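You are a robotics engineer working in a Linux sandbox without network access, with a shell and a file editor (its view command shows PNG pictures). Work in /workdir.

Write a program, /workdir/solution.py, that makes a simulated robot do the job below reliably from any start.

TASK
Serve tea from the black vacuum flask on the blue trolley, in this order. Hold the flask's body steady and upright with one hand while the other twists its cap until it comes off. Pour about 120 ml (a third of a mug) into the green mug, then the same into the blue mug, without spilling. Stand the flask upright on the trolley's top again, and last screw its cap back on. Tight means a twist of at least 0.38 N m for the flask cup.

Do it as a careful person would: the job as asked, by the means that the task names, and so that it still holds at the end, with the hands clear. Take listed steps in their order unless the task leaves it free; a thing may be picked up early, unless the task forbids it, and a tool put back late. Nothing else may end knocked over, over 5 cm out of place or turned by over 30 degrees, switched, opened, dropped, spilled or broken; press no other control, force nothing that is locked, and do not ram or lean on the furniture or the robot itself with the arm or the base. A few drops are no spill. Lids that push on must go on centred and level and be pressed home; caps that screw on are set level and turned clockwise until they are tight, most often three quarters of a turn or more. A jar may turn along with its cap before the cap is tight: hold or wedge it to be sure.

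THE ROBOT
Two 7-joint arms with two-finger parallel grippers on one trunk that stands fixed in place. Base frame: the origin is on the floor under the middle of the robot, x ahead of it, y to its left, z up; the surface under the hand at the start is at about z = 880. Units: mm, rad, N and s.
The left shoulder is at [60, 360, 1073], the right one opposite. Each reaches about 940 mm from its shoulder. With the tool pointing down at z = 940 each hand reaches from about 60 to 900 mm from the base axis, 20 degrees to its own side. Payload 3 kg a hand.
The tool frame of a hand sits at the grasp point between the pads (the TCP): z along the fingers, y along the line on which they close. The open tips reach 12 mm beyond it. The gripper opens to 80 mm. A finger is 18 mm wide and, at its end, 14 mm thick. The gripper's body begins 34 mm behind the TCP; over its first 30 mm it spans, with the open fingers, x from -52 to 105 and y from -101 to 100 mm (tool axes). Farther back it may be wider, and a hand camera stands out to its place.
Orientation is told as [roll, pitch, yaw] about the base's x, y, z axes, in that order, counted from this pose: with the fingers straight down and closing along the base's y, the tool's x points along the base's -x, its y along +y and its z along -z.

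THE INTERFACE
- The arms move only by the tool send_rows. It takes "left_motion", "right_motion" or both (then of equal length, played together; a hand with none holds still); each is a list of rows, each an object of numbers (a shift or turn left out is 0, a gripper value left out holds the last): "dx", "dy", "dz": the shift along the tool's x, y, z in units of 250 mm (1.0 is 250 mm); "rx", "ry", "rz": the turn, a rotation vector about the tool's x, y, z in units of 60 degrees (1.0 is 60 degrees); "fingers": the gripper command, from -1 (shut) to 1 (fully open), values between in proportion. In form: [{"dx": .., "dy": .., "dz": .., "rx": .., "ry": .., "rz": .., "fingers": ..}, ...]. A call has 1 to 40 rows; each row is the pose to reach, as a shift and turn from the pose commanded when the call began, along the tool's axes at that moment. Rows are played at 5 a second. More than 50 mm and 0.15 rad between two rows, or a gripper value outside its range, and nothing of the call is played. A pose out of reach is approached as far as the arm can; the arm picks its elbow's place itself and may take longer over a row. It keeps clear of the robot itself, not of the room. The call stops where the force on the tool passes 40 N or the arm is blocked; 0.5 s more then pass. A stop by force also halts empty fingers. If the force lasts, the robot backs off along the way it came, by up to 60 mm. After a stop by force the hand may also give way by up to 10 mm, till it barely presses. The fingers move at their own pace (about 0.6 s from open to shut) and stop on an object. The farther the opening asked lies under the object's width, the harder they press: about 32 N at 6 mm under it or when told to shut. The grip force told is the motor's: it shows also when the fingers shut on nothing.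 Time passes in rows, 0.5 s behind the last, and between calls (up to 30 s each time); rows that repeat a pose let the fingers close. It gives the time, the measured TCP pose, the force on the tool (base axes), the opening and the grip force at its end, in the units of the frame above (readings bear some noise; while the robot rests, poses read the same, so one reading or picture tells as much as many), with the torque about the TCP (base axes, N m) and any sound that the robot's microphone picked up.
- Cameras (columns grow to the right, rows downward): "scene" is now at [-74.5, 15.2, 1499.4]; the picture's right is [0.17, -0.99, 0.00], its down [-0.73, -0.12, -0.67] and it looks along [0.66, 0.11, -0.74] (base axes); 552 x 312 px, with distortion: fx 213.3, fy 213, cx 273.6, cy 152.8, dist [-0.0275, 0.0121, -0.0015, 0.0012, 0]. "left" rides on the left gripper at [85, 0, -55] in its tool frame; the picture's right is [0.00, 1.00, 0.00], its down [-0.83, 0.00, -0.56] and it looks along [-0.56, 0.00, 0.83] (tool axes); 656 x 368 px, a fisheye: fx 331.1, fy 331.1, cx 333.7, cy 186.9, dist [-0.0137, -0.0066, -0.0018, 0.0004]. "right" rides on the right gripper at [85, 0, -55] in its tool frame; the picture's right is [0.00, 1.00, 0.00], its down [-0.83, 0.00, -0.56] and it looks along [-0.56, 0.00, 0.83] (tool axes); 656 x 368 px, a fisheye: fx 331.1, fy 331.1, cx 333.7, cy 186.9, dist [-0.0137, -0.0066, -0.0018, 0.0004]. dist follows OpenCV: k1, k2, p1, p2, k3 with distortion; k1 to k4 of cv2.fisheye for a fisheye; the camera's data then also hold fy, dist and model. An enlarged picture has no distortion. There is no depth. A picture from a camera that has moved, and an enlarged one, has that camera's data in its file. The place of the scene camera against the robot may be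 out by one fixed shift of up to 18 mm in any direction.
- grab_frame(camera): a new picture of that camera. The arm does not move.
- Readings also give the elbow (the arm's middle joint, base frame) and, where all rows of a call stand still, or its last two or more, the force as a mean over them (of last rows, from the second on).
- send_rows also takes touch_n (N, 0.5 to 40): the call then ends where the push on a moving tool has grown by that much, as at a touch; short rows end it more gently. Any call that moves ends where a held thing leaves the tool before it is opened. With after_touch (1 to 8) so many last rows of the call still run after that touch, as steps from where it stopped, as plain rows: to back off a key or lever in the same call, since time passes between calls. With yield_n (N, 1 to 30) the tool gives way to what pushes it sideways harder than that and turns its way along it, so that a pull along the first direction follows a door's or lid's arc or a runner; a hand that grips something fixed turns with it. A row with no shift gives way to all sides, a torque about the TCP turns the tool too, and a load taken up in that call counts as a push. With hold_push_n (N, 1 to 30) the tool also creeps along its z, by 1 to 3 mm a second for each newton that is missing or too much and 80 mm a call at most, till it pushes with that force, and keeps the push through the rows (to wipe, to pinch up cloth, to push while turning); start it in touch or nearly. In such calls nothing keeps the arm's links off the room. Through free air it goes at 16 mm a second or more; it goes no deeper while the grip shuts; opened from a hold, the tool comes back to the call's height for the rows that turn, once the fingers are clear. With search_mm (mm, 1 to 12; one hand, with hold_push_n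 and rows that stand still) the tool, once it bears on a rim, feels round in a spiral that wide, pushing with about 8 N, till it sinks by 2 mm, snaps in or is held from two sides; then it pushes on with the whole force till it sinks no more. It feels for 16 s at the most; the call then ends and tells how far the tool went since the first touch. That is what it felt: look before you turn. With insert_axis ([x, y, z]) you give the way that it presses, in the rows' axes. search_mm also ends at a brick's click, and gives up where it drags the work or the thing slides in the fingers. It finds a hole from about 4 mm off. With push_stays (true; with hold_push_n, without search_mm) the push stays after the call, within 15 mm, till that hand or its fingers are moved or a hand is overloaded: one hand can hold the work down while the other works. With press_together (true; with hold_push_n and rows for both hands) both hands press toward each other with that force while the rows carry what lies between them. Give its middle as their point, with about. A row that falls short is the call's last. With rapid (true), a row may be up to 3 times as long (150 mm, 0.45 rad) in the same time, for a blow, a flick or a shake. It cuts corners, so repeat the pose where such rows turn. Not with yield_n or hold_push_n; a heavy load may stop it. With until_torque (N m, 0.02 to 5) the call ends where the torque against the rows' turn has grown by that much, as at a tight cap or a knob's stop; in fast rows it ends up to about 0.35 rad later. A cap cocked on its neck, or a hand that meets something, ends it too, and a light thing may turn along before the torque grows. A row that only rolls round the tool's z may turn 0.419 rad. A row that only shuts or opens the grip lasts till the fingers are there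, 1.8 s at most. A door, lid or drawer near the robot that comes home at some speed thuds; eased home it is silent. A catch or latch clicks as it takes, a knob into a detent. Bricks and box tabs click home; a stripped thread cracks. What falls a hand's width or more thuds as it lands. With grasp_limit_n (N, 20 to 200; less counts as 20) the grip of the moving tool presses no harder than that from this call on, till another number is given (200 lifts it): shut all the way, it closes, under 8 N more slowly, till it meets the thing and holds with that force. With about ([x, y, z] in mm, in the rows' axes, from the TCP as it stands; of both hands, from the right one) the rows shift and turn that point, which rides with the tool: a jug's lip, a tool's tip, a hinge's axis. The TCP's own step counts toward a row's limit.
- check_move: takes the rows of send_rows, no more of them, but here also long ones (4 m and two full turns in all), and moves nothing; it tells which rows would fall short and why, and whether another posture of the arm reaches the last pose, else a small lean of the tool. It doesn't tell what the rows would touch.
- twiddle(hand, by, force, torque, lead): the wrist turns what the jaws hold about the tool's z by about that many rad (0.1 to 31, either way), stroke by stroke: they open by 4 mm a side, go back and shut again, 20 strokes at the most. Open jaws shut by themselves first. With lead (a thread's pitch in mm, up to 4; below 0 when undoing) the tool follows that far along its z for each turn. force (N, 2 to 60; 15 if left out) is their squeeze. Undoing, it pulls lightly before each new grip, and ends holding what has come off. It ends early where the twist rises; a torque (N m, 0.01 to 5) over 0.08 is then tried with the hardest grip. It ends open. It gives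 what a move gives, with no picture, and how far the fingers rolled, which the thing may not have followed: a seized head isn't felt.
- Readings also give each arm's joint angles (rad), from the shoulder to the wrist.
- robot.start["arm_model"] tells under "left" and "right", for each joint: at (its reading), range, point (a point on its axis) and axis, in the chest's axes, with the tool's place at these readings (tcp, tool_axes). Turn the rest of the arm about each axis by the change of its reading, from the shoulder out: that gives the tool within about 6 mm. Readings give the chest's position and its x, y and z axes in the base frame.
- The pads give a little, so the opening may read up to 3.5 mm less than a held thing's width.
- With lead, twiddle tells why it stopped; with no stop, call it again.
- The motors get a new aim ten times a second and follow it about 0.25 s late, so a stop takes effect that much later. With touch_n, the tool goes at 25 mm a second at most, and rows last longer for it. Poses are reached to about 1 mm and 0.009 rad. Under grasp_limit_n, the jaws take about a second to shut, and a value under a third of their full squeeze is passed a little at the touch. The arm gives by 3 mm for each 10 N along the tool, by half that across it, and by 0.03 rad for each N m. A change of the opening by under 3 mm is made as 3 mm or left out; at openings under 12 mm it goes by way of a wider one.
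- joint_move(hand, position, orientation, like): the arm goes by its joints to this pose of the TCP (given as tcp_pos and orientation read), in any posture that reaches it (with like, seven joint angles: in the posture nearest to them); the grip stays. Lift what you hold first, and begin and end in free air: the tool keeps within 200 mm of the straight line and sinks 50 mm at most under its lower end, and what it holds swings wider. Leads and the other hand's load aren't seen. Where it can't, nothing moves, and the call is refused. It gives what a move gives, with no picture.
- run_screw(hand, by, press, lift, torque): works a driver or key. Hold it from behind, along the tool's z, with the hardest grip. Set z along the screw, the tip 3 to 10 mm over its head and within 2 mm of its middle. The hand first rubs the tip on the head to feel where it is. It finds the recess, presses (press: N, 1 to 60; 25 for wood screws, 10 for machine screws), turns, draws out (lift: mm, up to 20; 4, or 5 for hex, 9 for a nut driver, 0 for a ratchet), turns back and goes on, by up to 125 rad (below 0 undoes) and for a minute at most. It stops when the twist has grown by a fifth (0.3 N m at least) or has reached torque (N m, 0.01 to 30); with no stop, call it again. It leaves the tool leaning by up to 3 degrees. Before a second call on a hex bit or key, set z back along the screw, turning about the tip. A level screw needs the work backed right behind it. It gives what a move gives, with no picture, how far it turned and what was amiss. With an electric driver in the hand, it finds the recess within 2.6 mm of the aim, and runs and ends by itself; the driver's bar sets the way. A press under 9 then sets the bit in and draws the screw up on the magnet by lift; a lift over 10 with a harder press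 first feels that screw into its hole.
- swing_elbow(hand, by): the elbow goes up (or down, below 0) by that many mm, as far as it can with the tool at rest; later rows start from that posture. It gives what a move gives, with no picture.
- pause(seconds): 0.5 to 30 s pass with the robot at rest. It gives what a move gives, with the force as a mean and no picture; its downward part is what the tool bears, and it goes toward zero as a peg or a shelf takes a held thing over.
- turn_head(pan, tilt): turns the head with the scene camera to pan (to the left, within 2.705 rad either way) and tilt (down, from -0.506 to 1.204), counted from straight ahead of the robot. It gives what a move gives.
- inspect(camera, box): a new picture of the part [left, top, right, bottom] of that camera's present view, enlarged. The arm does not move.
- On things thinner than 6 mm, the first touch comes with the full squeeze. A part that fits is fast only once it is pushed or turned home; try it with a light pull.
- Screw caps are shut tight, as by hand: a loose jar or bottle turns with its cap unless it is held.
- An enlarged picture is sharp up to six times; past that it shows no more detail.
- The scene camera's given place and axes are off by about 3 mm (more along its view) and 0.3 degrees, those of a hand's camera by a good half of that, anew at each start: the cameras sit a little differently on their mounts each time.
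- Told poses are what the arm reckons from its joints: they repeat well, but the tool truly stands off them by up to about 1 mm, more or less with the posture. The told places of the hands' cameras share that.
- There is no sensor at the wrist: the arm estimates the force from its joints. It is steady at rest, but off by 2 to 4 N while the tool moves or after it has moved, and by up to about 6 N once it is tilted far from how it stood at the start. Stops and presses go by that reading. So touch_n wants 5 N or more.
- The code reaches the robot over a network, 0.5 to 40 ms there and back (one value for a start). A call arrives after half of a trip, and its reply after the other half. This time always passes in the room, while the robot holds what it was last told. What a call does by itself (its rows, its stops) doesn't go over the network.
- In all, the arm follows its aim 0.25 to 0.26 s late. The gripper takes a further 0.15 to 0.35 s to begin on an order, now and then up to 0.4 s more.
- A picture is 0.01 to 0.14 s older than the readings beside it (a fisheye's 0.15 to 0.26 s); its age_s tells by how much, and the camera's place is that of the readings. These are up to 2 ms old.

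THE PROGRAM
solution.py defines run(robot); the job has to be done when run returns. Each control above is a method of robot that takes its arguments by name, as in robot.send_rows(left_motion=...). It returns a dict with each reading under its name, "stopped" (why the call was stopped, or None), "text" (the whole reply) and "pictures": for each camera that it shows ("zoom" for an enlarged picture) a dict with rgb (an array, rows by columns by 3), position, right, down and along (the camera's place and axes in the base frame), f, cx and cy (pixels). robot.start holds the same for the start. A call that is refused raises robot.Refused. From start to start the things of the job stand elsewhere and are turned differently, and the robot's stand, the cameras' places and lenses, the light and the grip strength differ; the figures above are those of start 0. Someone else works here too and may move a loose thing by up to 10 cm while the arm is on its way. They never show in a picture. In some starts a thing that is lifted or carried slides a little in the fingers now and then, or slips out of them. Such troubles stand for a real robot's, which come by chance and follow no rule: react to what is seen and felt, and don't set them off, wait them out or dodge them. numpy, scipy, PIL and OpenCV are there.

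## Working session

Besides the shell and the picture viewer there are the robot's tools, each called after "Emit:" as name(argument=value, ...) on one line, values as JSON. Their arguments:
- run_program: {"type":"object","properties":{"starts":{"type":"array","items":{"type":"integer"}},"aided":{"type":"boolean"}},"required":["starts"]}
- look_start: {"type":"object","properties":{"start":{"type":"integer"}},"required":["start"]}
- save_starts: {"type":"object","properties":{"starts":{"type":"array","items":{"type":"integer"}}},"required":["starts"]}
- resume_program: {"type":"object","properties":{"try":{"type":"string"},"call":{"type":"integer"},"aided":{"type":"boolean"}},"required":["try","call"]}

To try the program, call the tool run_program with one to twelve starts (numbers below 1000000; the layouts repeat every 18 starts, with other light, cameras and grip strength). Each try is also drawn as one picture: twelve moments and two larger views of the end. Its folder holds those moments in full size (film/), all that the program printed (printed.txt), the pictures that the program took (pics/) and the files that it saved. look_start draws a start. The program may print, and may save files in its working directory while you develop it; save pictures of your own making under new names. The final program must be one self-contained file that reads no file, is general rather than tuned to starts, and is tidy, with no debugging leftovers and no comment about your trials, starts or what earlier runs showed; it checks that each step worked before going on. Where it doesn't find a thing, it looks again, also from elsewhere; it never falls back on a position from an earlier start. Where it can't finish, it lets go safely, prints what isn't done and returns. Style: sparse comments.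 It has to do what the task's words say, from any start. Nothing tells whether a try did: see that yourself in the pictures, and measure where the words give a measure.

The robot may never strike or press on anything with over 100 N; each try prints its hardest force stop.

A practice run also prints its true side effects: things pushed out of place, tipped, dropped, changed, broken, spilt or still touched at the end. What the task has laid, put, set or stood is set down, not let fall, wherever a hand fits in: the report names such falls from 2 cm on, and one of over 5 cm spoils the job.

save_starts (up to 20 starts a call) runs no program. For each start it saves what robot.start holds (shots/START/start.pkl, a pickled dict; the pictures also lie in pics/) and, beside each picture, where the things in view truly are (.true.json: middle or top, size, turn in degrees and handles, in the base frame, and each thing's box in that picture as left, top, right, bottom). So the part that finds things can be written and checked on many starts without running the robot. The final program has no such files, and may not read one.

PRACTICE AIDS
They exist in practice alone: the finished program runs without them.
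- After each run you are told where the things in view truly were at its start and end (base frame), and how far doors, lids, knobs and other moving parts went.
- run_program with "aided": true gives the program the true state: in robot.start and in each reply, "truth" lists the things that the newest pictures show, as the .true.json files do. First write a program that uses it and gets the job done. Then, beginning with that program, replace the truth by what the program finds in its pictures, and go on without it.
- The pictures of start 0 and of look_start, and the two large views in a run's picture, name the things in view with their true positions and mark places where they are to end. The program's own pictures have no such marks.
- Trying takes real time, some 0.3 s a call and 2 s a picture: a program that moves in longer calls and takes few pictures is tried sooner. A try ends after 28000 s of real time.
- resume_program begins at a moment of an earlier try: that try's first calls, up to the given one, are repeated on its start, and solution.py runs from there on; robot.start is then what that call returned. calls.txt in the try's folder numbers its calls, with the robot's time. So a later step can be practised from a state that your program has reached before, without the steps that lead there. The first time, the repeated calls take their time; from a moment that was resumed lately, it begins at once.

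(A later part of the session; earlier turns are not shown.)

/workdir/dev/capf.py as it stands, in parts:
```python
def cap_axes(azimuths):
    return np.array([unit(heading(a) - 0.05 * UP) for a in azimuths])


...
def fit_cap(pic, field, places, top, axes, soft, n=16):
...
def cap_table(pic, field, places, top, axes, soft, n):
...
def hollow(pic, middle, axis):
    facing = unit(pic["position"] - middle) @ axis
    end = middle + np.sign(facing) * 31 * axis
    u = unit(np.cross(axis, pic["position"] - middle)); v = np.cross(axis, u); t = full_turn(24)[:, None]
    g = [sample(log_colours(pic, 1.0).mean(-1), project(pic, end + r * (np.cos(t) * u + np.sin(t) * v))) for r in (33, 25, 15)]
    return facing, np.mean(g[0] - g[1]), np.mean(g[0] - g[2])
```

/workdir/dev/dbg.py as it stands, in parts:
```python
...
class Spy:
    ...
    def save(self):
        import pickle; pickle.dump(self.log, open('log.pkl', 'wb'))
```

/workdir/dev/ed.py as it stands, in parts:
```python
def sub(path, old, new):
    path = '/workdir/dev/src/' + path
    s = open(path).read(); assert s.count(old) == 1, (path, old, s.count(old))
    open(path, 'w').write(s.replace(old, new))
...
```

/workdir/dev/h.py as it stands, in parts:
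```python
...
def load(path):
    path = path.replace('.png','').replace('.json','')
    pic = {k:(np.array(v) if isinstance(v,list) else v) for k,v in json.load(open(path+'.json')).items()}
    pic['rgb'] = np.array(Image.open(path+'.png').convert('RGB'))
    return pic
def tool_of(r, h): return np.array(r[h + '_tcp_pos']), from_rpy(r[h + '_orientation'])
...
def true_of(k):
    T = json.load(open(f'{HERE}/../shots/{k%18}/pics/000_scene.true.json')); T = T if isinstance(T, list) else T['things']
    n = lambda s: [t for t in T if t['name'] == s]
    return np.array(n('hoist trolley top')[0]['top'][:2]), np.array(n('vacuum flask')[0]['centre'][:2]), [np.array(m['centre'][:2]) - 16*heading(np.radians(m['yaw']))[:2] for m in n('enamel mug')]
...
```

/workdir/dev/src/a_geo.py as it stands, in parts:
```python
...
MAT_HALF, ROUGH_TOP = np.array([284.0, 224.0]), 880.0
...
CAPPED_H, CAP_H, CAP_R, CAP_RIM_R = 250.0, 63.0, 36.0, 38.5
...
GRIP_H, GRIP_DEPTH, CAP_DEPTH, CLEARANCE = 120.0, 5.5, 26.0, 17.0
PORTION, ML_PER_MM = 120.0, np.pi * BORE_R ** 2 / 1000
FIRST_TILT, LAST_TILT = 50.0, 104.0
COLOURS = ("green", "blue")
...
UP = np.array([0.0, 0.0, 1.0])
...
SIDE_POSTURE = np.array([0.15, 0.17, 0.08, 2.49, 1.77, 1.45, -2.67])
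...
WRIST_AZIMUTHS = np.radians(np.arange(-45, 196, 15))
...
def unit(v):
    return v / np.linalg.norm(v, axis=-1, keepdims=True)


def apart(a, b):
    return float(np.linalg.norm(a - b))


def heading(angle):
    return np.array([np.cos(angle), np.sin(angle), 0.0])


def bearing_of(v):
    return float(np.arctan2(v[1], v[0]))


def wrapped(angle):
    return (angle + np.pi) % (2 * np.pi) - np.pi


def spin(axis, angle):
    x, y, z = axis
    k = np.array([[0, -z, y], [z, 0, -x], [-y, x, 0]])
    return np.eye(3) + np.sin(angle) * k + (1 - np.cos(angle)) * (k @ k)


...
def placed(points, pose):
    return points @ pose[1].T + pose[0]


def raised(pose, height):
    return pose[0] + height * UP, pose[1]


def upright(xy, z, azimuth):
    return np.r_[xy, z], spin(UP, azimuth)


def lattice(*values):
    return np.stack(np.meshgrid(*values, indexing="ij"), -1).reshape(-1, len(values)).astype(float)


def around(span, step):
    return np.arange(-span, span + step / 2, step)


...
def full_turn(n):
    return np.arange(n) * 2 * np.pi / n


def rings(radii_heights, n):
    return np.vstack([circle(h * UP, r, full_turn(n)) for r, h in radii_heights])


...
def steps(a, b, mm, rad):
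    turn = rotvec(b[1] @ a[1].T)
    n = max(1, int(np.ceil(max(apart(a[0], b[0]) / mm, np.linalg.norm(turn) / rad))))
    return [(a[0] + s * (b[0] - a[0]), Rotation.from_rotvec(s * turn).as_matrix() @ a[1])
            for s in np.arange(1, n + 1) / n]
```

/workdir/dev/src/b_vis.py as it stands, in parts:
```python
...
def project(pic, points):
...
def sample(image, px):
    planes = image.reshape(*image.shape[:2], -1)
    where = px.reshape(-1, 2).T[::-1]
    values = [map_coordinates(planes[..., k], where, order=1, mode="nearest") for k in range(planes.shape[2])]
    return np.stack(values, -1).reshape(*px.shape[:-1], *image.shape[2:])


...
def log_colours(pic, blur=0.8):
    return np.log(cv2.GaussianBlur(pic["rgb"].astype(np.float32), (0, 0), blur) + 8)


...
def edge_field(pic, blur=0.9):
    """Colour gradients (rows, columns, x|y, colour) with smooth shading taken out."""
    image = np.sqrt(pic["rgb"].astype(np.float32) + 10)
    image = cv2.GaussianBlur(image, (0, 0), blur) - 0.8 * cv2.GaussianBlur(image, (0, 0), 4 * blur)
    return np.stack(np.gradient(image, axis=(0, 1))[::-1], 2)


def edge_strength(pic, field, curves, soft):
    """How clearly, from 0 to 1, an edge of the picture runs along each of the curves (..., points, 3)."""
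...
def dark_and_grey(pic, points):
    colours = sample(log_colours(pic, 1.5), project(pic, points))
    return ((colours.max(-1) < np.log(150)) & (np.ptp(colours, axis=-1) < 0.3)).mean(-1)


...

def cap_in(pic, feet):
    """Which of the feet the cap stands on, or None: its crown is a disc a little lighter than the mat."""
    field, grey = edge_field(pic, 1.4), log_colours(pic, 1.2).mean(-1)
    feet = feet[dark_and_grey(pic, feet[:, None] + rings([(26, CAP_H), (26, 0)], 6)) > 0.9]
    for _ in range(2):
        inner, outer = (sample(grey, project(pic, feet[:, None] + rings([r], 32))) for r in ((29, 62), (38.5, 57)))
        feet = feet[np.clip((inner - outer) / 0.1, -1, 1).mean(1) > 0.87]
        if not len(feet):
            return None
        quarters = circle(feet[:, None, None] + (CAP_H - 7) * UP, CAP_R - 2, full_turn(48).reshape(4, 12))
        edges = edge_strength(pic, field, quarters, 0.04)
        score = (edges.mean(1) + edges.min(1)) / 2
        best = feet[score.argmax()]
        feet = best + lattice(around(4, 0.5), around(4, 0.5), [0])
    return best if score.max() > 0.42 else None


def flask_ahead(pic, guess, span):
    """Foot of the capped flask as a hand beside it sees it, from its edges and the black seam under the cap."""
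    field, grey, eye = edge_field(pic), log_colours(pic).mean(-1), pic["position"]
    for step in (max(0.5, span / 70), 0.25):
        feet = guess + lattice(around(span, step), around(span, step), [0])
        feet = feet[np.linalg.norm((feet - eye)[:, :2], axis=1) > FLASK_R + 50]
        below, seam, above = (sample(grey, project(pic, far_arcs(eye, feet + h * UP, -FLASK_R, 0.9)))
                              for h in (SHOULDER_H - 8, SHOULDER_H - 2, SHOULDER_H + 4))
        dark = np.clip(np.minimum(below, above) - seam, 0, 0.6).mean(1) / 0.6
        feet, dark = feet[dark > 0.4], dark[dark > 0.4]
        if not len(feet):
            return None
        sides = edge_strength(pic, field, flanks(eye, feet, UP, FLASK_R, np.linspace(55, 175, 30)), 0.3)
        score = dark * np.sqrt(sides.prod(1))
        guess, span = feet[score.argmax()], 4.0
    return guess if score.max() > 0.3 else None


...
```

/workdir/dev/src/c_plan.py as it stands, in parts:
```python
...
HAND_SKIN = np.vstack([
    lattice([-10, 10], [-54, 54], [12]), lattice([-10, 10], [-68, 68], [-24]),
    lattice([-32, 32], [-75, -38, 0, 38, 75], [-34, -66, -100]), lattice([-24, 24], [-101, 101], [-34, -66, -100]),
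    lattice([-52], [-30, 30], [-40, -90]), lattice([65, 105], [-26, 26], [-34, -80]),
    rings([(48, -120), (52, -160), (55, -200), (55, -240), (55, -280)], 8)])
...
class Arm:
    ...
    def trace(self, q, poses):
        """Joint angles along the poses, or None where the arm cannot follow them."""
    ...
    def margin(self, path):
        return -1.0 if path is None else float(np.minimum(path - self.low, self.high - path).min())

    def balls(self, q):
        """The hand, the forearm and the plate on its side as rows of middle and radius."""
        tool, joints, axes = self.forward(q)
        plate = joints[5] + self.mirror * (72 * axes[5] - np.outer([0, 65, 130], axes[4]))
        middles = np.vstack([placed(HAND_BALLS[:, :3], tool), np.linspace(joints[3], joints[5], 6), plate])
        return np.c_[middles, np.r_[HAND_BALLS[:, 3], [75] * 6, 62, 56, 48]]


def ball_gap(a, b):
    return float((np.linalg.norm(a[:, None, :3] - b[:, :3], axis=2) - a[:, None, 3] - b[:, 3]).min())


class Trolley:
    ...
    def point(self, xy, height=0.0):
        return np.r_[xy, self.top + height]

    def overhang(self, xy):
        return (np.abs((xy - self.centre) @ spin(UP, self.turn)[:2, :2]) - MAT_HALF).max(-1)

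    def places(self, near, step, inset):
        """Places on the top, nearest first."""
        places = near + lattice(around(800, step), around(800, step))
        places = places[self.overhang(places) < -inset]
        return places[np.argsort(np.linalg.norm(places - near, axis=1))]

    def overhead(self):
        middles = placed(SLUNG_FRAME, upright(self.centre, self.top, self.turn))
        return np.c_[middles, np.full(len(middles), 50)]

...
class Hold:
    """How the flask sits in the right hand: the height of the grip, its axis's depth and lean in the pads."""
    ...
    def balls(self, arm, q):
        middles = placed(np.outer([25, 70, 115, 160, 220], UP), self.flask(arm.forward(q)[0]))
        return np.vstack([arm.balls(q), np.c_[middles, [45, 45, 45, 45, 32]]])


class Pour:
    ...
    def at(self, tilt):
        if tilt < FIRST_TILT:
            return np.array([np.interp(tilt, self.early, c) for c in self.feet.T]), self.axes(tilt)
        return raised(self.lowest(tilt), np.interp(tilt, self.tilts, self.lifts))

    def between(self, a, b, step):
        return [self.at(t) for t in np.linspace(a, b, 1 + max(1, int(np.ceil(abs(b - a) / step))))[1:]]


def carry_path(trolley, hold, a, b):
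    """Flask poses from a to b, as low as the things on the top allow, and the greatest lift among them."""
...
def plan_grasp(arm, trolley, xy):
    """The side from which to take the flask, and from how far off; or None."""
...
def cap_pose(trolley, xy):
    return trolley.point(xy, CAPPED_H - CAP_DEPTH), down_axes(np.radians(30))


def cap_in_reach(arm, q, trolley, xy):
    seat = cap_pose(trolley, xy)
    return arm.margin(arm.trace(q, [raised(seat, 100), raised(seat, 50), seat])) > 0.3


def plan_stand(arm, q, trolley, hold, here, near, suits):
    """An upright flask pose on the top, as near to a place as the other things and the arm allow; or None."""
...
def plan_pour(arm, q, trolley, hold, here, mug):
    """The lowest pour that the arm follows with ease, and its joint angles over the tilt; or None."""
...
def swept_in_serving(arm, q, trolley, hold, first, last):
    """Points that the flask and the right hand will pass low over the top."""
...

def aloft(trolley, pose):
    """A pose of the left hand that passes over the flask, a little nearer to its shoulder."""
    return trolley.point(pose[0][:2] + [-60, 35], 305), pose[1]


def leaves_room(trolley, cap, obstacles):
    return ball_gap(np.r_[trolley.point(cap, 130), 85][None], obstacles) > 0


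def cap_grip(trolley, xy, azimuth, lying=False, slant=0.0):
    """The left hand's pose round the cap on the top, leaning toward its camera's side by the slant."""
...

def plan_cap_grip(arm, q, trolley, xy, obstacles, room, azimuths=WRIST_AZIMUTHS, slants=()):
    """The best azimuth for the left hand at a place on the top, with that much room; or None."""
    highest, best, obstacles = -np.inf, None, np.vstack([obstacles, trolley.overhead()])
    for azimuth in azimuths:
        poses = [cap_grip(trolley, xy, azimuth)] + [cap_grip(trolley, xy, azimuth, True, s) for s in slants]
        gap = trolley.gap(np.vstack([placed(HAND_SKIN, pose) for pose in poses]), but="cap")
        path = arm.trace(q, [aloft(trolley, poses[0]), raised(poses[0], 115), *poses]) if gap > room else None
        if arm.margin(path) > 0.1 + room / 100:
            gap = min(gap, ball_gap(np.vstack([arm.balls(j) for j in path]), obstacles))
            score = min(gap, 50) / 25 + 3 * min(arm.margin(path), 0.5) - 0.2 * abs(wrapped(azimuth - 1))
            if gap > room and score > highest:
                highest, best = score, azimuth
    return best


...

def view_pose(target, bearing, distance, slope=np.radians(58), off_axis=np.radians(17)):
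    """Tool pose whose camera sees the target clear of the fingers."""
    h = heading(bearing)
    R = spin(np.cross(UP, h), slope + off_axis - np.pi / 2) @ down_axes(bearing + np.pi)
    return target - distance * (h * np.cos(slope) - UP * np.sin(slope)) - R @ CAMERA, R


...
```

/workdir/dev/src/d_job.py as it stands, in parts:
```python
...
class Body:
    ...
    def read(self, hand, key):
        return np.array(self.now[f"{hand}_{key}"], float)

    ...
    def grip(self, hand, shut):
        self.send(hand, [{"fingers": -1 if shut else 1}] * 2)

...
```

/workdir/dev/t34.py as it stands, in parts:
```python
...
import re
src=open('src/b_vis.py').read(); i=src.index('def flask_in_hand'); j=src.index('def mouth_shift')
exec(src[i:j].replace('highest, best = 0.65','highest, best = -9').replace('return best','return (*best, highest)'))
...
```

```bash
cd /workdir/dev && cat >> capf.py <<'E'


def grey_edges(pic, blur):
    coloured = maximum_filter(np.ptp(log_colours(pic, 2 * blur), axis=-1), int(8 * blur)) > 0.3
    return edge_field(pic, blur) * ~coloured[..., None, None]
E
cat > t54.py <<'E'
from h import *
exec(open('capf.py').read())
b,soft,step=map(float,sys.argv[1:4])
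for run in ('023_start4','023_start9','024_start14','024_start15'):
    D=pickle.load(open(f'../runs/{run}/caps.pkl','rb'))
    for kind,axis,T,pic,tool,fl,things,cen,turn,top in D:
        if kind!='look': continue
        c=np.array(T['centre']); t=time.time(); tr=Trolley(cen,turn); tr.top=top
        pl=tr.places(cen,step,15); eye=pic['position']
        for xy in [things['green'],things['blue'],fl[:2]]: pl=pl[np.linalg.norm(pl-xy,axis=1)>70]
        P=np.c_[pl,np.full(len(pl),top+33)]; d=unit(P-eye); B=fl+np.outer([25, 70, 115, 160, 220], UP)
        pl=pl[(np.linalg.norm(np.cross(d[:,None],B-eye),axis=-1)>45).all(1)]
        pl=pl[dark_and_grey(pic,np.c_[pl,np.full(len(pl),top)][:,None]+rings([(20,55),(20,15)],6))>.9]
        s,m,a=cap_table(pic,grey_edges(pic,b),pl,top,np.vstack([UP,cap_axes(full_turn(16)[:8])]),soft,8)
        out=[]
        for _ in range(5):
            k=s.argmax(); out.append(f'{s[k]:.2f}/{apart(m[k,:2],c[:2]):.0f}'); s=s*(np.linalg.norm(m-m[k],axis=1)>50)
        print(run,T['tilt'],len(pl),out,f'{time.time()-t:.1f}s')
E
python3 t54.py 1.4 0.04 5
cat > t51.py <<'E'
from h import *
exec(open('capf.py').read())
rng=np.random.default_rng(0)
for run in ('023_start4','023_start9','024_start14','024_start15'):
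    D=pickle.load(open(f'../runs/{run}/caps.pkl','rb'))
    for kind,axis,T,pic,tool,fl,things,cen,turn,top in D:
        if kind!=sys.argv[1]: continue
        c=np.array(T['centre']); t=time.time(); sc=pic['f']/apart(c,pic['position']); b=max(.9,.6*sc)
        f1,f2=grey_edges(pic,2*b),grey_edges(pic,b); res=[]
        g=c[:2]+rng.uniform(-15,15,2)
        for ax in ([UP],[-UP],*cap_axes(full_turn(24)).reshape(4,6,3)):
            s,m,a=fit_cap(pic,f1,g+lattice(around(26,2),around(26,2)),top,np.array(ax),.02,10)
            ax=a[None] if abs(a[2])>.5 else cap_axes(bearing_of(a)+around(.15,.03))
            res.append(fit_cap(pic,f2,m[:2]+lattice(around(3,.6),around(3,.6)),top,ax,.04))
        s,m,a=max(res,key=lambda r:r[0])
        print(run,T['tilt'],'OK ' if a@axis>.98 else 'BAD',f'{a@axis:.3f}',m-c,np.array([r[0] for r in res]),f'hollow',np.array(hollow(pic,m,a)), 'mouth' if axis@(pic['position']-c)<0 else 'crown',f'{time.time()-t:.2f}s')
E
python3 t51.py lookzoom; python3 t51.py close
```

```text
023_start4 0 5216 ['0.74/3', '0.38/58', '0.38/250', '0.35/244', '0.34/197'] 0.7s
023_start4 90 5386 ['0.53/4', '0.37/257', '0.36/298', '0.36/214', '0.35/68'] 0.6s
023_start4 180 5183 ['0.84/9', '0.36/52', '0.35/306', '0.35/77', '0.35/271'] 0.6s
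023_start4 90 5176 ['0.59/5', '0.36/304', '0.36/300', '0.35/71', '0.34/63'] 0.6s
023_start4 0 5282 ['0.75/2', '0.38/278', '0.38/261', '0.36/74', '0.35/70'] 0.6s
023_start4 90 5279 ['0.59/4', '0.37/297', '0.35/276', '0.35/69', '0.34/146'] 0.6s
023_start4 180 5236 ['0.82/6', '0.39/258', '0.39/297', '0.35/195', '0.35/72'] 0.6s
023_start4 90 5213 ['0.58/5', '0.40/60', '0.37/49', '0.37/169', '0.36/259'] 0.6s
023_start9 0 5274 ['0.66/6', '0.51/468', '0.43/269', '0.41/312', '0.40/402'] 0.6s
023_start9 90 5408 ['0.63/5', '0.50/443', '0.41/278', '0.41/417', '0.40/252'] 0.6s
023_start9 180 5560 ['0.71/2', '0.51/482', '0.45/273', '0.42/427', '0.37/250'] 0.6s
023_start9 90 5288 ['0.62/4', '0.52/475', '0.45/429', '0.41/279', '0.39/316'] 0.7s
023_start9 0 5476 ['0.73/2', '0.49/405', '0.48/181', '0.40/354', '0.40/61'] 0.6s
023_start9 90 5324 ['0.62/4', '0.51/441', '0.45/223', '0.39/392', '0.39/415'] 0.6s
023_start9 180 5342 ['0.59/9', '0.49/457', '0.44/407', '0.43/239', '0.39/320'] 0.6s
023_start9 90 5329 ['0.55/12', '0.49/388', '0.42/385', '0.39/187', '0.39/191'] 0.6s
024_start14 0 5166 ['0.56/27', '0.40/427', '0.39/50', '0.36/89', '0.35/480'] 0.6s
024_start15 0 5739 ['0.52/1', '0.48/363', '0.47/287', '0.46/416', '0.45/491'] 0.6s
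023_start4 0 OK  1.000 [0.71 0.49 3.05] [0.66 0.5  0.38 0.39 0.42 0.43] hollow [ 0.92 -0.41 -0.41] crown 0.53s
023_start4 90 OK  0.999 [2.83 1.5  3.55] [0.31 0.27 0.45 0.35 0.53 0.35] hollow [-0.04 -0.03 -0.09] mouth 0.47s
023_start4 180 OK  1.000 [0.8  0.98 3.05] [0.64 0.67 0.49 0.46 0.48 0.5 ] hollow [-0.97  1.13  1.14] mouth 0.47s
023_start4 90 OK  0.999 [ 1.8  -0.52  2.55] [0.27 0.28 0.45 0.47 0.56 0.45] hollow [0.1  0.06 0.01] crown 0.46s
023_start4 0 OK  1.000 [0.51 0.25 3.05] [0.72 0.49 0.45 0.39 0.43 0.42] hollow [ 0.96 -0.48 -0.46] crown 0.46s
023_start4 90 OK  0.999 [-0.52 -0.92  2.55] [0.29 0.3  0.49 0.38 0.42 0.37] hollow [-0.17  0.17  0.2 ] mouth 0.46s
023_start4 180 OK  1.000 [1.92 0.61 3.05] [0.68 0.69 0.54 0.52 0.54 0.5 ] hollow [-0.98  1.08  0.93] mouth 0.49s
023_start4 90 OK  0.998 [4.69 1.47 2.55] [0.37 0.28 0.44 0.29 0.56 0.39] hollow [-0.04  0.01 -0.  ] crown 0.48s
023_start9 0 OK  1.000 [2.7  1.24 4.02] [0.52 0.46 0.35 0.39 0.35 0.36] hollow [ 0.93 -0.33 -0.36] crown 0.47s
023_start9 90 OK  0.998 [1.19 3.68 4.52] [0.35 0.33 0.36 0.52 0.39 0.53] hollow [-0.14  0.19  0.19] mouth 0.46s
023_start9 180 OK  1.000 [0.45 1.33 4.02] [0.59 0.63 0.47 0.48 0.5  0.52] hollow [-0.92  0.82  1.22] mouth 0.45s
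023_start9 90 OK  0.998 [0.32 1.02 3.52] [0.47 0.48 0.62 0.41 0.49 0.4 ] hollow [ 0.37 -0.05 -0.06] crown 0.49s
023_start9 0 OK  1.000 [0.66 3.11 4.02] [0.56 0.41 0.39 0.39 0.45 0.46] hollow [ 0.87 -0.3  -0.32] crown 0.48s
023_start9 90 OK  0.999 [0.32 1.03 3.52] [0.47 0.47 0.63 0.33 0.46 0.33] hollow [ 0.42 -0.06 -0.09] crown 0.49s
023_start9 180 BAD -1.000 [-0.83 -2.89  4.02] [0.57 0.54 0.46 0.41 0.49 0.5 ] hollow [0.88 0.56 1.04] mouth 0.46s
023_start9 90 OK  0.998 [-0.95  2.67  3.52] [0.32 0.33 0.43 0.48 0.41 0.55] hollow [ 0.06 -0.08 -0.1 ] crown 0.50s
024_start14 0 OK  1.000 [-1.55  0.04  3.19] [0.59 0.5  0.55 0.37 0.51 0.42] hollow [0.89 0.14 0.13] crown 0.48s
024_start15 0 OK  1.000 [0.16 2.31 0.99] [0.64 0.45 0.39 0.33 0.44 0.36] hollow [ 0.92 -0.18 -0.19] crown 0.47s
023_start4 0 OK  1.000 [2.31 1.09 3.05] [0.62 0.52 0.47 0.49 0.49 0.39] hollow [ 0.89 -0.28 -0.26] crown 0.43s
023_start4 90 OK  0.999 [ 1.43 -1.1   3.55] [0.51 0.5  0.55 0.49 0.66 0.47] hollow [-0.5   0.33  0.43] mouth 0.41s
023_start4 180 BAD 0.050 [ 2.2  -7.82  7.55] [0.63 0.61 0.66 0.58 0.64 0.59] hollow [-0.08 -0.08 -0.27] mouth 0.40s
023_start4 90 OK  0.999 [ 0.6  -1.12  2.55] [0.6  0.5  0.61 0.51 0.7  0.55] hollow [-0.51  0.28  0.47] mouth 0.43s
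023_start4 0 OK  1.000 [-0.69  2.85  3.05] [0.59 0.52 0.51 0.47 0.47 0.54] hollow [ 0.9  -0.45 -0.43] crown 0.40s
023_start4 90 OK  0.998 [ 0.88 -0.12  2.55] [0.57 0.52 0.78 0.5  0.67 0.48] hollow [ 0.38 -0.16 -0.18] crown 0.41s
023_start4 180 BAD -1.000 [-3.28 -1.19  3.05] [0.7  0.69 0.54 0.59 0.57 0.57] hollow [0.9  0.31 0.66] mouth 0.41s
023_start4 90 OK  0.999 [ 0.29 -0.93  2.55] [0.52 0.45 0.55 0.45 0.66 0.54] hollow [-0.45  0.29  0.45] mouth 0.41s
023_start9 0 OK  1.000 [-0.9   2.04  4.02] [0.58 0.47 0.44 0.45 0.52 0.4 ] hollow [ 0.9  -0.2  -0.23] crown 0.42s
023_start9 90 OK  0.998 [-1.21  4.08  4.52] [0.52 0.48 0.49 0.51 0.48 0.61] hollow [-0.46  0.42  0.39] mouth 0.42s
023_start9 180 BAD 0.050 [-18.55 -18.07   8.52] [0.57 0.5  0.6  0.57 0.58 0.58] hollow [0.52 0.62 0.73] mouth 0.42s
023_start9 90 OK  0.999 [-0.28  1.62  3.52] [0.39 0.38 0.6  0.5  0.59 0.53] hollow [ 0.38 -0.08 -0.12] crown 0.42s
023_start9 0 OK  1.000 [0.66 4.51 4.02] [0.6  0.48 0.47 0.5  0.49 0.49] hollow [ 0.91 -0.4  -0.42] crown 0.42s
023_start9 90 OK  0.998 [0.92 1.63 3.52] [0.44 0.4  0.57 0.37 0.5  0.48] hollow [ 0.41 -0.08 -0.15] crown 0.43s
023_start9 180 BAD 0.050 [-1.63 -4.69  8.52] [0.58 0.56 0.54 0.59 0.58 0.52] hollow [-0.21 -0.05 -0.19] mouth 0.43s
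023_start9 90 OK  0.998 [-0.95 -1.13  3.52] [0.51 0.43 0.44 0.45 0.45 0.54] hollow [-0.46  0.32  0.52] mouth 0.42s
024_start14 0 OK  1.000 [-1.95  0.04  3.19] [0.75 0.56 0.57 0.49 0.5  0.54] hollow [ 0.9  -0.56 -0.58] crown 0.39s
024_start15 0 OK  1.000 [-0.64  1.71  0.99] [0.7  0.53 0.55 0.52 0.55 0.59] hollow [ 0.91 -0.5  -0.48] crown 0.41s
```

```bash
cd /workdir/dev && cp -r src src_v3 && cat ed.py && cat > p1.py <<'E'
from ed import *
between('b_vis.py', 'def cap_in(pic, feet):', 'def flask_ahead(', '''def grey_edges(pic, blur):
    coloured = maximum_filter(np.ptp(log_colours(pic, 2 * blur), axis=-1), int(8 * blur)) > 0.3
    return edge_field(pic, blur) * ~coloured[..., None, None]


def lying_axes(azimuths):
    return np.array([unit(heading(azimuth) - 0.05 * UP) for azimuth in azimuths])


def lies(axis):
    return np.abs(axis[..., 2]) < 0.5


def cap_outline(eye, middles, axes):
    """The outlines of caps whose axes point to their crowns: (cap, mouth|crown|flank|flank, point, 3)."""
    view, middles, axes = unit(eye - middles)[:, None], middles[:, None], axes[:, None]
    side, facing = unit(np.cross(axes, view)), (axes * view).sum(-1, keepdims=True)
    t, s = np.linspace(-1.4, 1.4, 12)[:, None], np.linspace(0, 1, 12)[:, None]
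    spokes = np.sign(facing - 0.01) * np.cos(t) * np.cross(side, axes) + np.sin(t) * side
    rounding = unit(np.abs((spokes * view).sum(-1, keepdims=True)) * axes - np.abs(facing) * spokes)
    wall = [(46 * s - 21) * axes + k * (35.8 - 2.1 * s) * side for k in (1, -1)]
    return middles[:, None] + np.stack([37 * spokes - 31 * axes, 26.3 * axes - 29 * spokes + 4.8 * rounding, *wall], 1)


def fit_cap(pic, field, places, top, axes):
    """The score, middle and axis of the cap whose outline fits best."""
    heights = top + np.where(lies(axes), CAP_R, CAP_H / 2)
    middles = np.c_[np.repeat(places, len(axes), 0), np.tile(heights, len(places))]
    axes = np.tile(axes, (len(places), 1))
    curves = cap_outline(pic["position"], middles, axes)
    lengths = np.linalg.norm(np.diff(project(pic, curves), axis=-2), axis=-1).sum(-1)
    score = np.average(edge_strength(pic, field, curves, 0.04), 1, lengths)
    return score.max(), middles[score.argmax()], axes[score.argmax()]


def cap_guesses(pic, places, top):
    """The three likeliest of the places for the cap."""
    feet = np.c_[places, np.full(len(places), top)]
    places = places[dark_and_grey(pic, feet[:, None] + rings([(20, 55), (20, 15)], 6)) > 0.9]
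    field, axes = grey_edges(pic, 1.4), np.vstack([UP, lying_axes(full_turn(16)[:8])])
    for _ in range(3):
        if len(places):
            middle = fit_cap(pic, field, places, top, axes)[1]
            places = places[np.linalg.norm(places - middle[:2], axis=1) > 40]
            yield middle


def cap_in(pic, guess, top):
    """The cap's middle and axis in an enlarged picture, or None; a dark bore tells its mouth from its crown."""
    blur = 0.6 * pic["f"] / apart(guess, pic["position"])
    coarse, fine, fits = grey_edges(pic, 2 * blur), grey_edges(pic, blur), []
    for axes in (UP[None], -UP[None], *lying_axes(full_turn(24)).reshape(4, 6, 3)):
        _, middle, axis = fit_cap(pic, coarse, guess[:2] + lattice(*[around(32, 2)] * 2), top, axes)
        axes = lying_axes(bearing_of(axis) + around(0.15, 0.03)) if lies(axis) else axes
        fits.append(fit_cap(pic, fine, middle[:2] + lattice(*[around(3, 0.6)] * 2), top, axes))
    score, middle, axis = max(fits, key=lambda fit: fit[0])
    view = unit(pic["position"] - middle)
    end = axis * np.sign(axis @ view)
    spokes = np.array([spin(end, angle) @ unit(np.cross(end, view)) for angle in full_turn(24)])
    rim, bore = (sample(log_colours(pic), project(pic, middle + 31 * end + r * spokes)).mean() for r in (33, 18))
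    return (middle, -end if rim - bore > 0.4 * (end @ view) else end) if score > 0.44 else None


''')
between('c_plan.py', 'def aloft(trolley, pose):', 'def leaves_room(', '''def from_neck(trolley, flask, grip):
    """The left hand's way from over the flask to over a grip on the top: level until it is clear, then down."""
    over, out = raised(cap_pose(trolley, flask), CAP_LIFT)[0], np.r_[grip[0][:2] - flask, 0]
    return [(over, grip[1]), (over + 110 * unit(out), grip[1]), raised(grip, OVER_MUGS)]


def across(start, grip):
    return [raised(start, OVER_MUGS), raised(grip, OVER_MUGS)]


''')
between('c_plan.py', 'def plan_cap_grip(', 'def view_pose(', '''def plan_cap_grip(arm, q, trolley, xy, way, obstacles, room, azimuths=WRIST_AZIMUTHS, slants=()):
    """The best azimuth for the left hand at a place on the top that it comes to by a way; or None."""
    highest, best, obstacles = -np.inf, None, np.vstack([obstacles, trolley.overhead()])
    for azimuth in azimuths:
        poses = [cap_grip(trolley, xy, azimuth)] + [cap_grip(trolley, xy, azimuth, True, s) for s in slants]
        gap = trolley.gap(np.vstack([placed(HAND_SKIN, pose) for pose in poses]), but="cap")
        first, last = way(poses[0])[-2:]
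        path = arm.trace(q, [first, *steps(first, last, 60, 0.5), *poses]) if gap > room else None
        if arm.margin(path) > 0.1 + room / 100:
            gap = min(gap, ball_gap(np.vstack([arm.balls(j) for j in path]), obstacles))
            score = min(gap, 50) / 25 + 3 * min(arm.margin(path), 0.5) - 0.2 * abs(wrapped(azimuth - 1))
            if gap > room and score > highest:
                highest, best = score, azimuth
    return best


def plan_cap_place(arm, q, trolley, near, way, shunned, obstacles, slants=()):
    """A place and an azimuth for the cap near a point: clear of the shunned ones, the mugs and the edges; or None."""
    places = trolley.places(near, 20, 50)
    lines = np.linspace(0.7 * near + 0.3 * places, places, 10)
    mugs = KDTree([trolley.things[colour] for colour in COLOURS])
    costs = (np.linalg.norm(places - near, axis=1) + 3 * np.maximum(0, 110 + trolley.overhang(places))
             + 5 * np.maximum(0, 115 - mugs.query(lines)[0].min(0))
             + 4 * np.maximum(0, 60 - KDTree(shunned[:, :2]).query(places)[0]))
    for xy in places[np.argsort(costs)]:
        if leaves_room(trolley, xy, obstacles) and trolley.gap(trolley.point(xy)[None], but="cap") > CAP_RIM_R + 10:
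            azimuth = plan_cap_grip(arm, q, trolley, xy, way, obstacles, 12, slants=slants)
            if azimuth is not None:
                return xy, azimuth
    return None


''')
sub('a_geo.py', 'PORTION, ML_PER_MM', 'CAP_LIFT, OVER_MUGS = 78.0, 115.0\nPORTION, ML_PER_MM')
E
python3 p1.py; grep -n "CAP_LIFT" src/*.py
cat > t55.py <<'E'
from h import *
# draws the cap's place and route in each layout
rng = np.random.default_rng(int(sys.argv[1]) if len(sys.argv) > 1 else 0)
def survey(tr): return view_pose(tr.point(tr.centre - [45, 0], 40), -np.pi/2, 540, 1.08, 0.47)
W=Image.new('RGB',(6*320,3*380),'white'); d=ImageDraw.Draw(W)
for k in range(18):
    s = pickle.load(open(f'../shots/{k}/start.pkl', 'rb')); c, f, ms = true_of(k)
    Ra, La = Arm(s, 'right'), Arm(s, 'left')
    tr = Trolley(c, 0.); tr.top = 883.; tr.things = dict(zip(COLOURS, ms))
    def P(xy): return (320*(k%6)+160-(xy[1]-c[1])*.6, 380*(k//6)+190-(xy[0]-c[0])*.6)
    def C(xy,r,col,fill=None): x,y=P(xy); d.ellipse([x-.6*r,y-.6*r,x+.6*r,y+.6*r],outline=col,fill=fill)
    d.rectangle([*P(c+MAT_HALF),*P(c-MAT_HALF)],outline='blue')
    az, so = plan_grasp(Ra, tr, f); here = upright(f, 883, az); hold = Hold(); tool = hold.tool(here)
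    q = Ra.trace(SIDE_POSTURE, [tool])[-1]
    ql = La.trace(np.array(s['left_joint angles']), steps(tool_of(s, 'left'), survey(tr), 70, 0.3))[-1]
    suits = lambda xy: ('cap' not in tr.things or leaves_room(tr, tr.things['cap'], hold.balls(Ra, q) + np.r_[np.r_[xy, 883] - here[0], 0])) and cap_in_reach(La, ql, tr, xy)
    out = f'{k} '
    if not suits(f):
        here = plan_stand(Ra, q, tr, hold, here, f, suits); q = Ra.trace(q, [hold.tool(here)])[-1]
    home = here[0][:2]; t1 = time.time(); start=home
    last = plan_stand(Ra, q, tr, hold, here, home, suits) or here; sw = swept_in_serving(Ra, q, tr, hold, here, last)
    for p in sw[::7]: d.point(P(p),fill='gray')
    C(f,37,'gray'); C(home,37,'black','black'); C(last[0],37,'orange')
    for m,col in zip(ms,('green','blue')): C(m,43,col,col)
    cp = plan_cap_place(La, ql, tr, home, lambda g: from_neck(tr, home, g), sw, np.vstack([hold.balls(Ra, q), hold.balls(Ra, q) + np.r_[last[0] - here[0], 0]])); home = last[0][:2]
    if cp is None: out += 'NO CAP PLACE '
    else:
        tr.things['cap'] = cp[0]; C(cp[0],37,'red'); d.line([P(start),P(cp[0])],fill='red')
        out += f'd {apart(cp[0], start):.0f} sw {KDTree(sw[:, :2]).query(cp[0])[0]:.0f} edge {-tr.overhang(cp[0]):.0f} az {np.degrees(cp[1]):.0f} {time.time() - t1:.1f}s '
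    for n in COLOURS:
        r = plan_pour(Ra, q, tr, hold, here, tr.things[n])
        if r is None: out += '| NO POUR'; continue
        Pp, path = r
        out += f'| lift {Pp.lifts[4:8].mean():.0f} up {carry_path(tr, hold, here, Pp.at(0))[1]:.0f} {Pp.feet[:,2].max()-883:.0f}'
        here = Pp.at(0); q = path[0]
    spot = plan_stand(Ra, q, tr, hold, here, home, suits)
    out += f' | end {spot and (spot[0][:2] - start).round()} up {spot and round(carry_path(tr, hold, here, raised(spot,17))[1])}'
    print(out); d.text((320*(k%6)+5,380*(k//6)+2),out[:40],fill='black')
W.save('/tmp/lay.png')
E
python3 t55.py
```

```text
def sub(path, old, new):
    path = '/workdir/dev/src/' + path
    s = open(path).read(); assert s.count(old) == 1, (path, old, s.count(old))
    open(path, 'w').write(s.replace(old, new))
def between(path, a, b, new):
    path = '/workdir/dev/src/' + path
    s = open(path).read(); assert s.count(a) == 1, (a, s.count(a)); i = s.index(a); j = s.index(b, i + 1)
    open(path, 'w').write(s[:i] + new + s[j:])
src/a_geo.py:19:CAP_LIFT, OVER_MUGS = 78.0, 115.0
src/c_plan.py:269:    over, out = raised(cap_pose(trolley, flask), CAP_LIFT)[0], np.r_[grip[0][:2] - flask, 0]
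0 NO CAP PLACE | lift 9 up 17 42| lift 9 up 0 42 | end [0. 0.] up 0
1 d 209 sw 66 edge 221 az -30 1.3s | lift 9 up 17 42| lift 9 up 0 42 | end [0. 0.] up 0
2 d 141 sw 104 edge 91 az 105 0.9s | lift 9 up 92 41| lift 9 up 0 41 | end [-40.   0.] up 80
3 d 272 sw 68 edge 136 az -15 0.9s | lift 9 up 17 42| lift 9 up 0 42 | end [ 0. 20.] up 0
4 d 272 sw 57 edge 196 az 15 0.9s | lift 9 up 17 42| lift 9 up 0 42 | end [ 0. 40.] up 0
5 d 368 sw 104 edge 127 az 120 0.9s | lift 9 up 17 42| lift 9 up 0 42 | end [40.  0.] up 0
6 d 300 sw 198 edge 193 az 75 0.5s | lift 9 up 17 42| lift 9 up 0 61 | end [-40.  40.] up 0
7 d 260 sw 3 edge 67 az 120 2.8s | lift 9 up 17 42| lift 9 up 0 42 | end None up None
8 d 204 sw 72 edge 125 az -15 1.1s | lift 9 up 17 42| lift 10 up 0 44 | end [0. 0.] up 0
9 d 165 sw 51 edge 100 az 45 0.7s | lift 9 up 17 42| lift 9 up 0 42 | end [0. 0.] up 0
10 d 233 sw 67 edge 82 az 195 0.9s | lift 9 up 17 42| lift 9 up 0 42 | end [0. 0.] up 0
11 d 460 sw 59 edge 167 az 15 1.5s | lift 9 up 17 42| lift 9 up 0 41 | end [40. 40.] up 0
12 d 255 sw 67 edge 196 az -30 1.7s | lift 9 up 17 42| lift 9 up 0 42 | end [0. 0.] up 0
13 d 181 sw 63 edge 197 az -30 1.0s | lift 9 up 17 42| lift 9 up 0 42 | end [0. 0.] up 0
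14 d 170 sw 34 edge 68 az 180 1.1s | lift 9 up 17 42| lift 9 up 0 42 | end [0. 0.] up 0
15 d 333 sw 233 edge 126 az 60 0.8s | lift 9 up 17 42| lift 9 up 0 42 | end [  0. -20.] up 0
16 d 141 sw 38 edge 202 az 60 2.6s | lift 9 up 17 42| lift 9 up 0 41 | end [0. 0.] up 72
17 d 198 sw 69 edge 212 az 0 1.1s | lift 9 up 17 42| lift 9 up 0 42 | end [0. 0.] up 0
```

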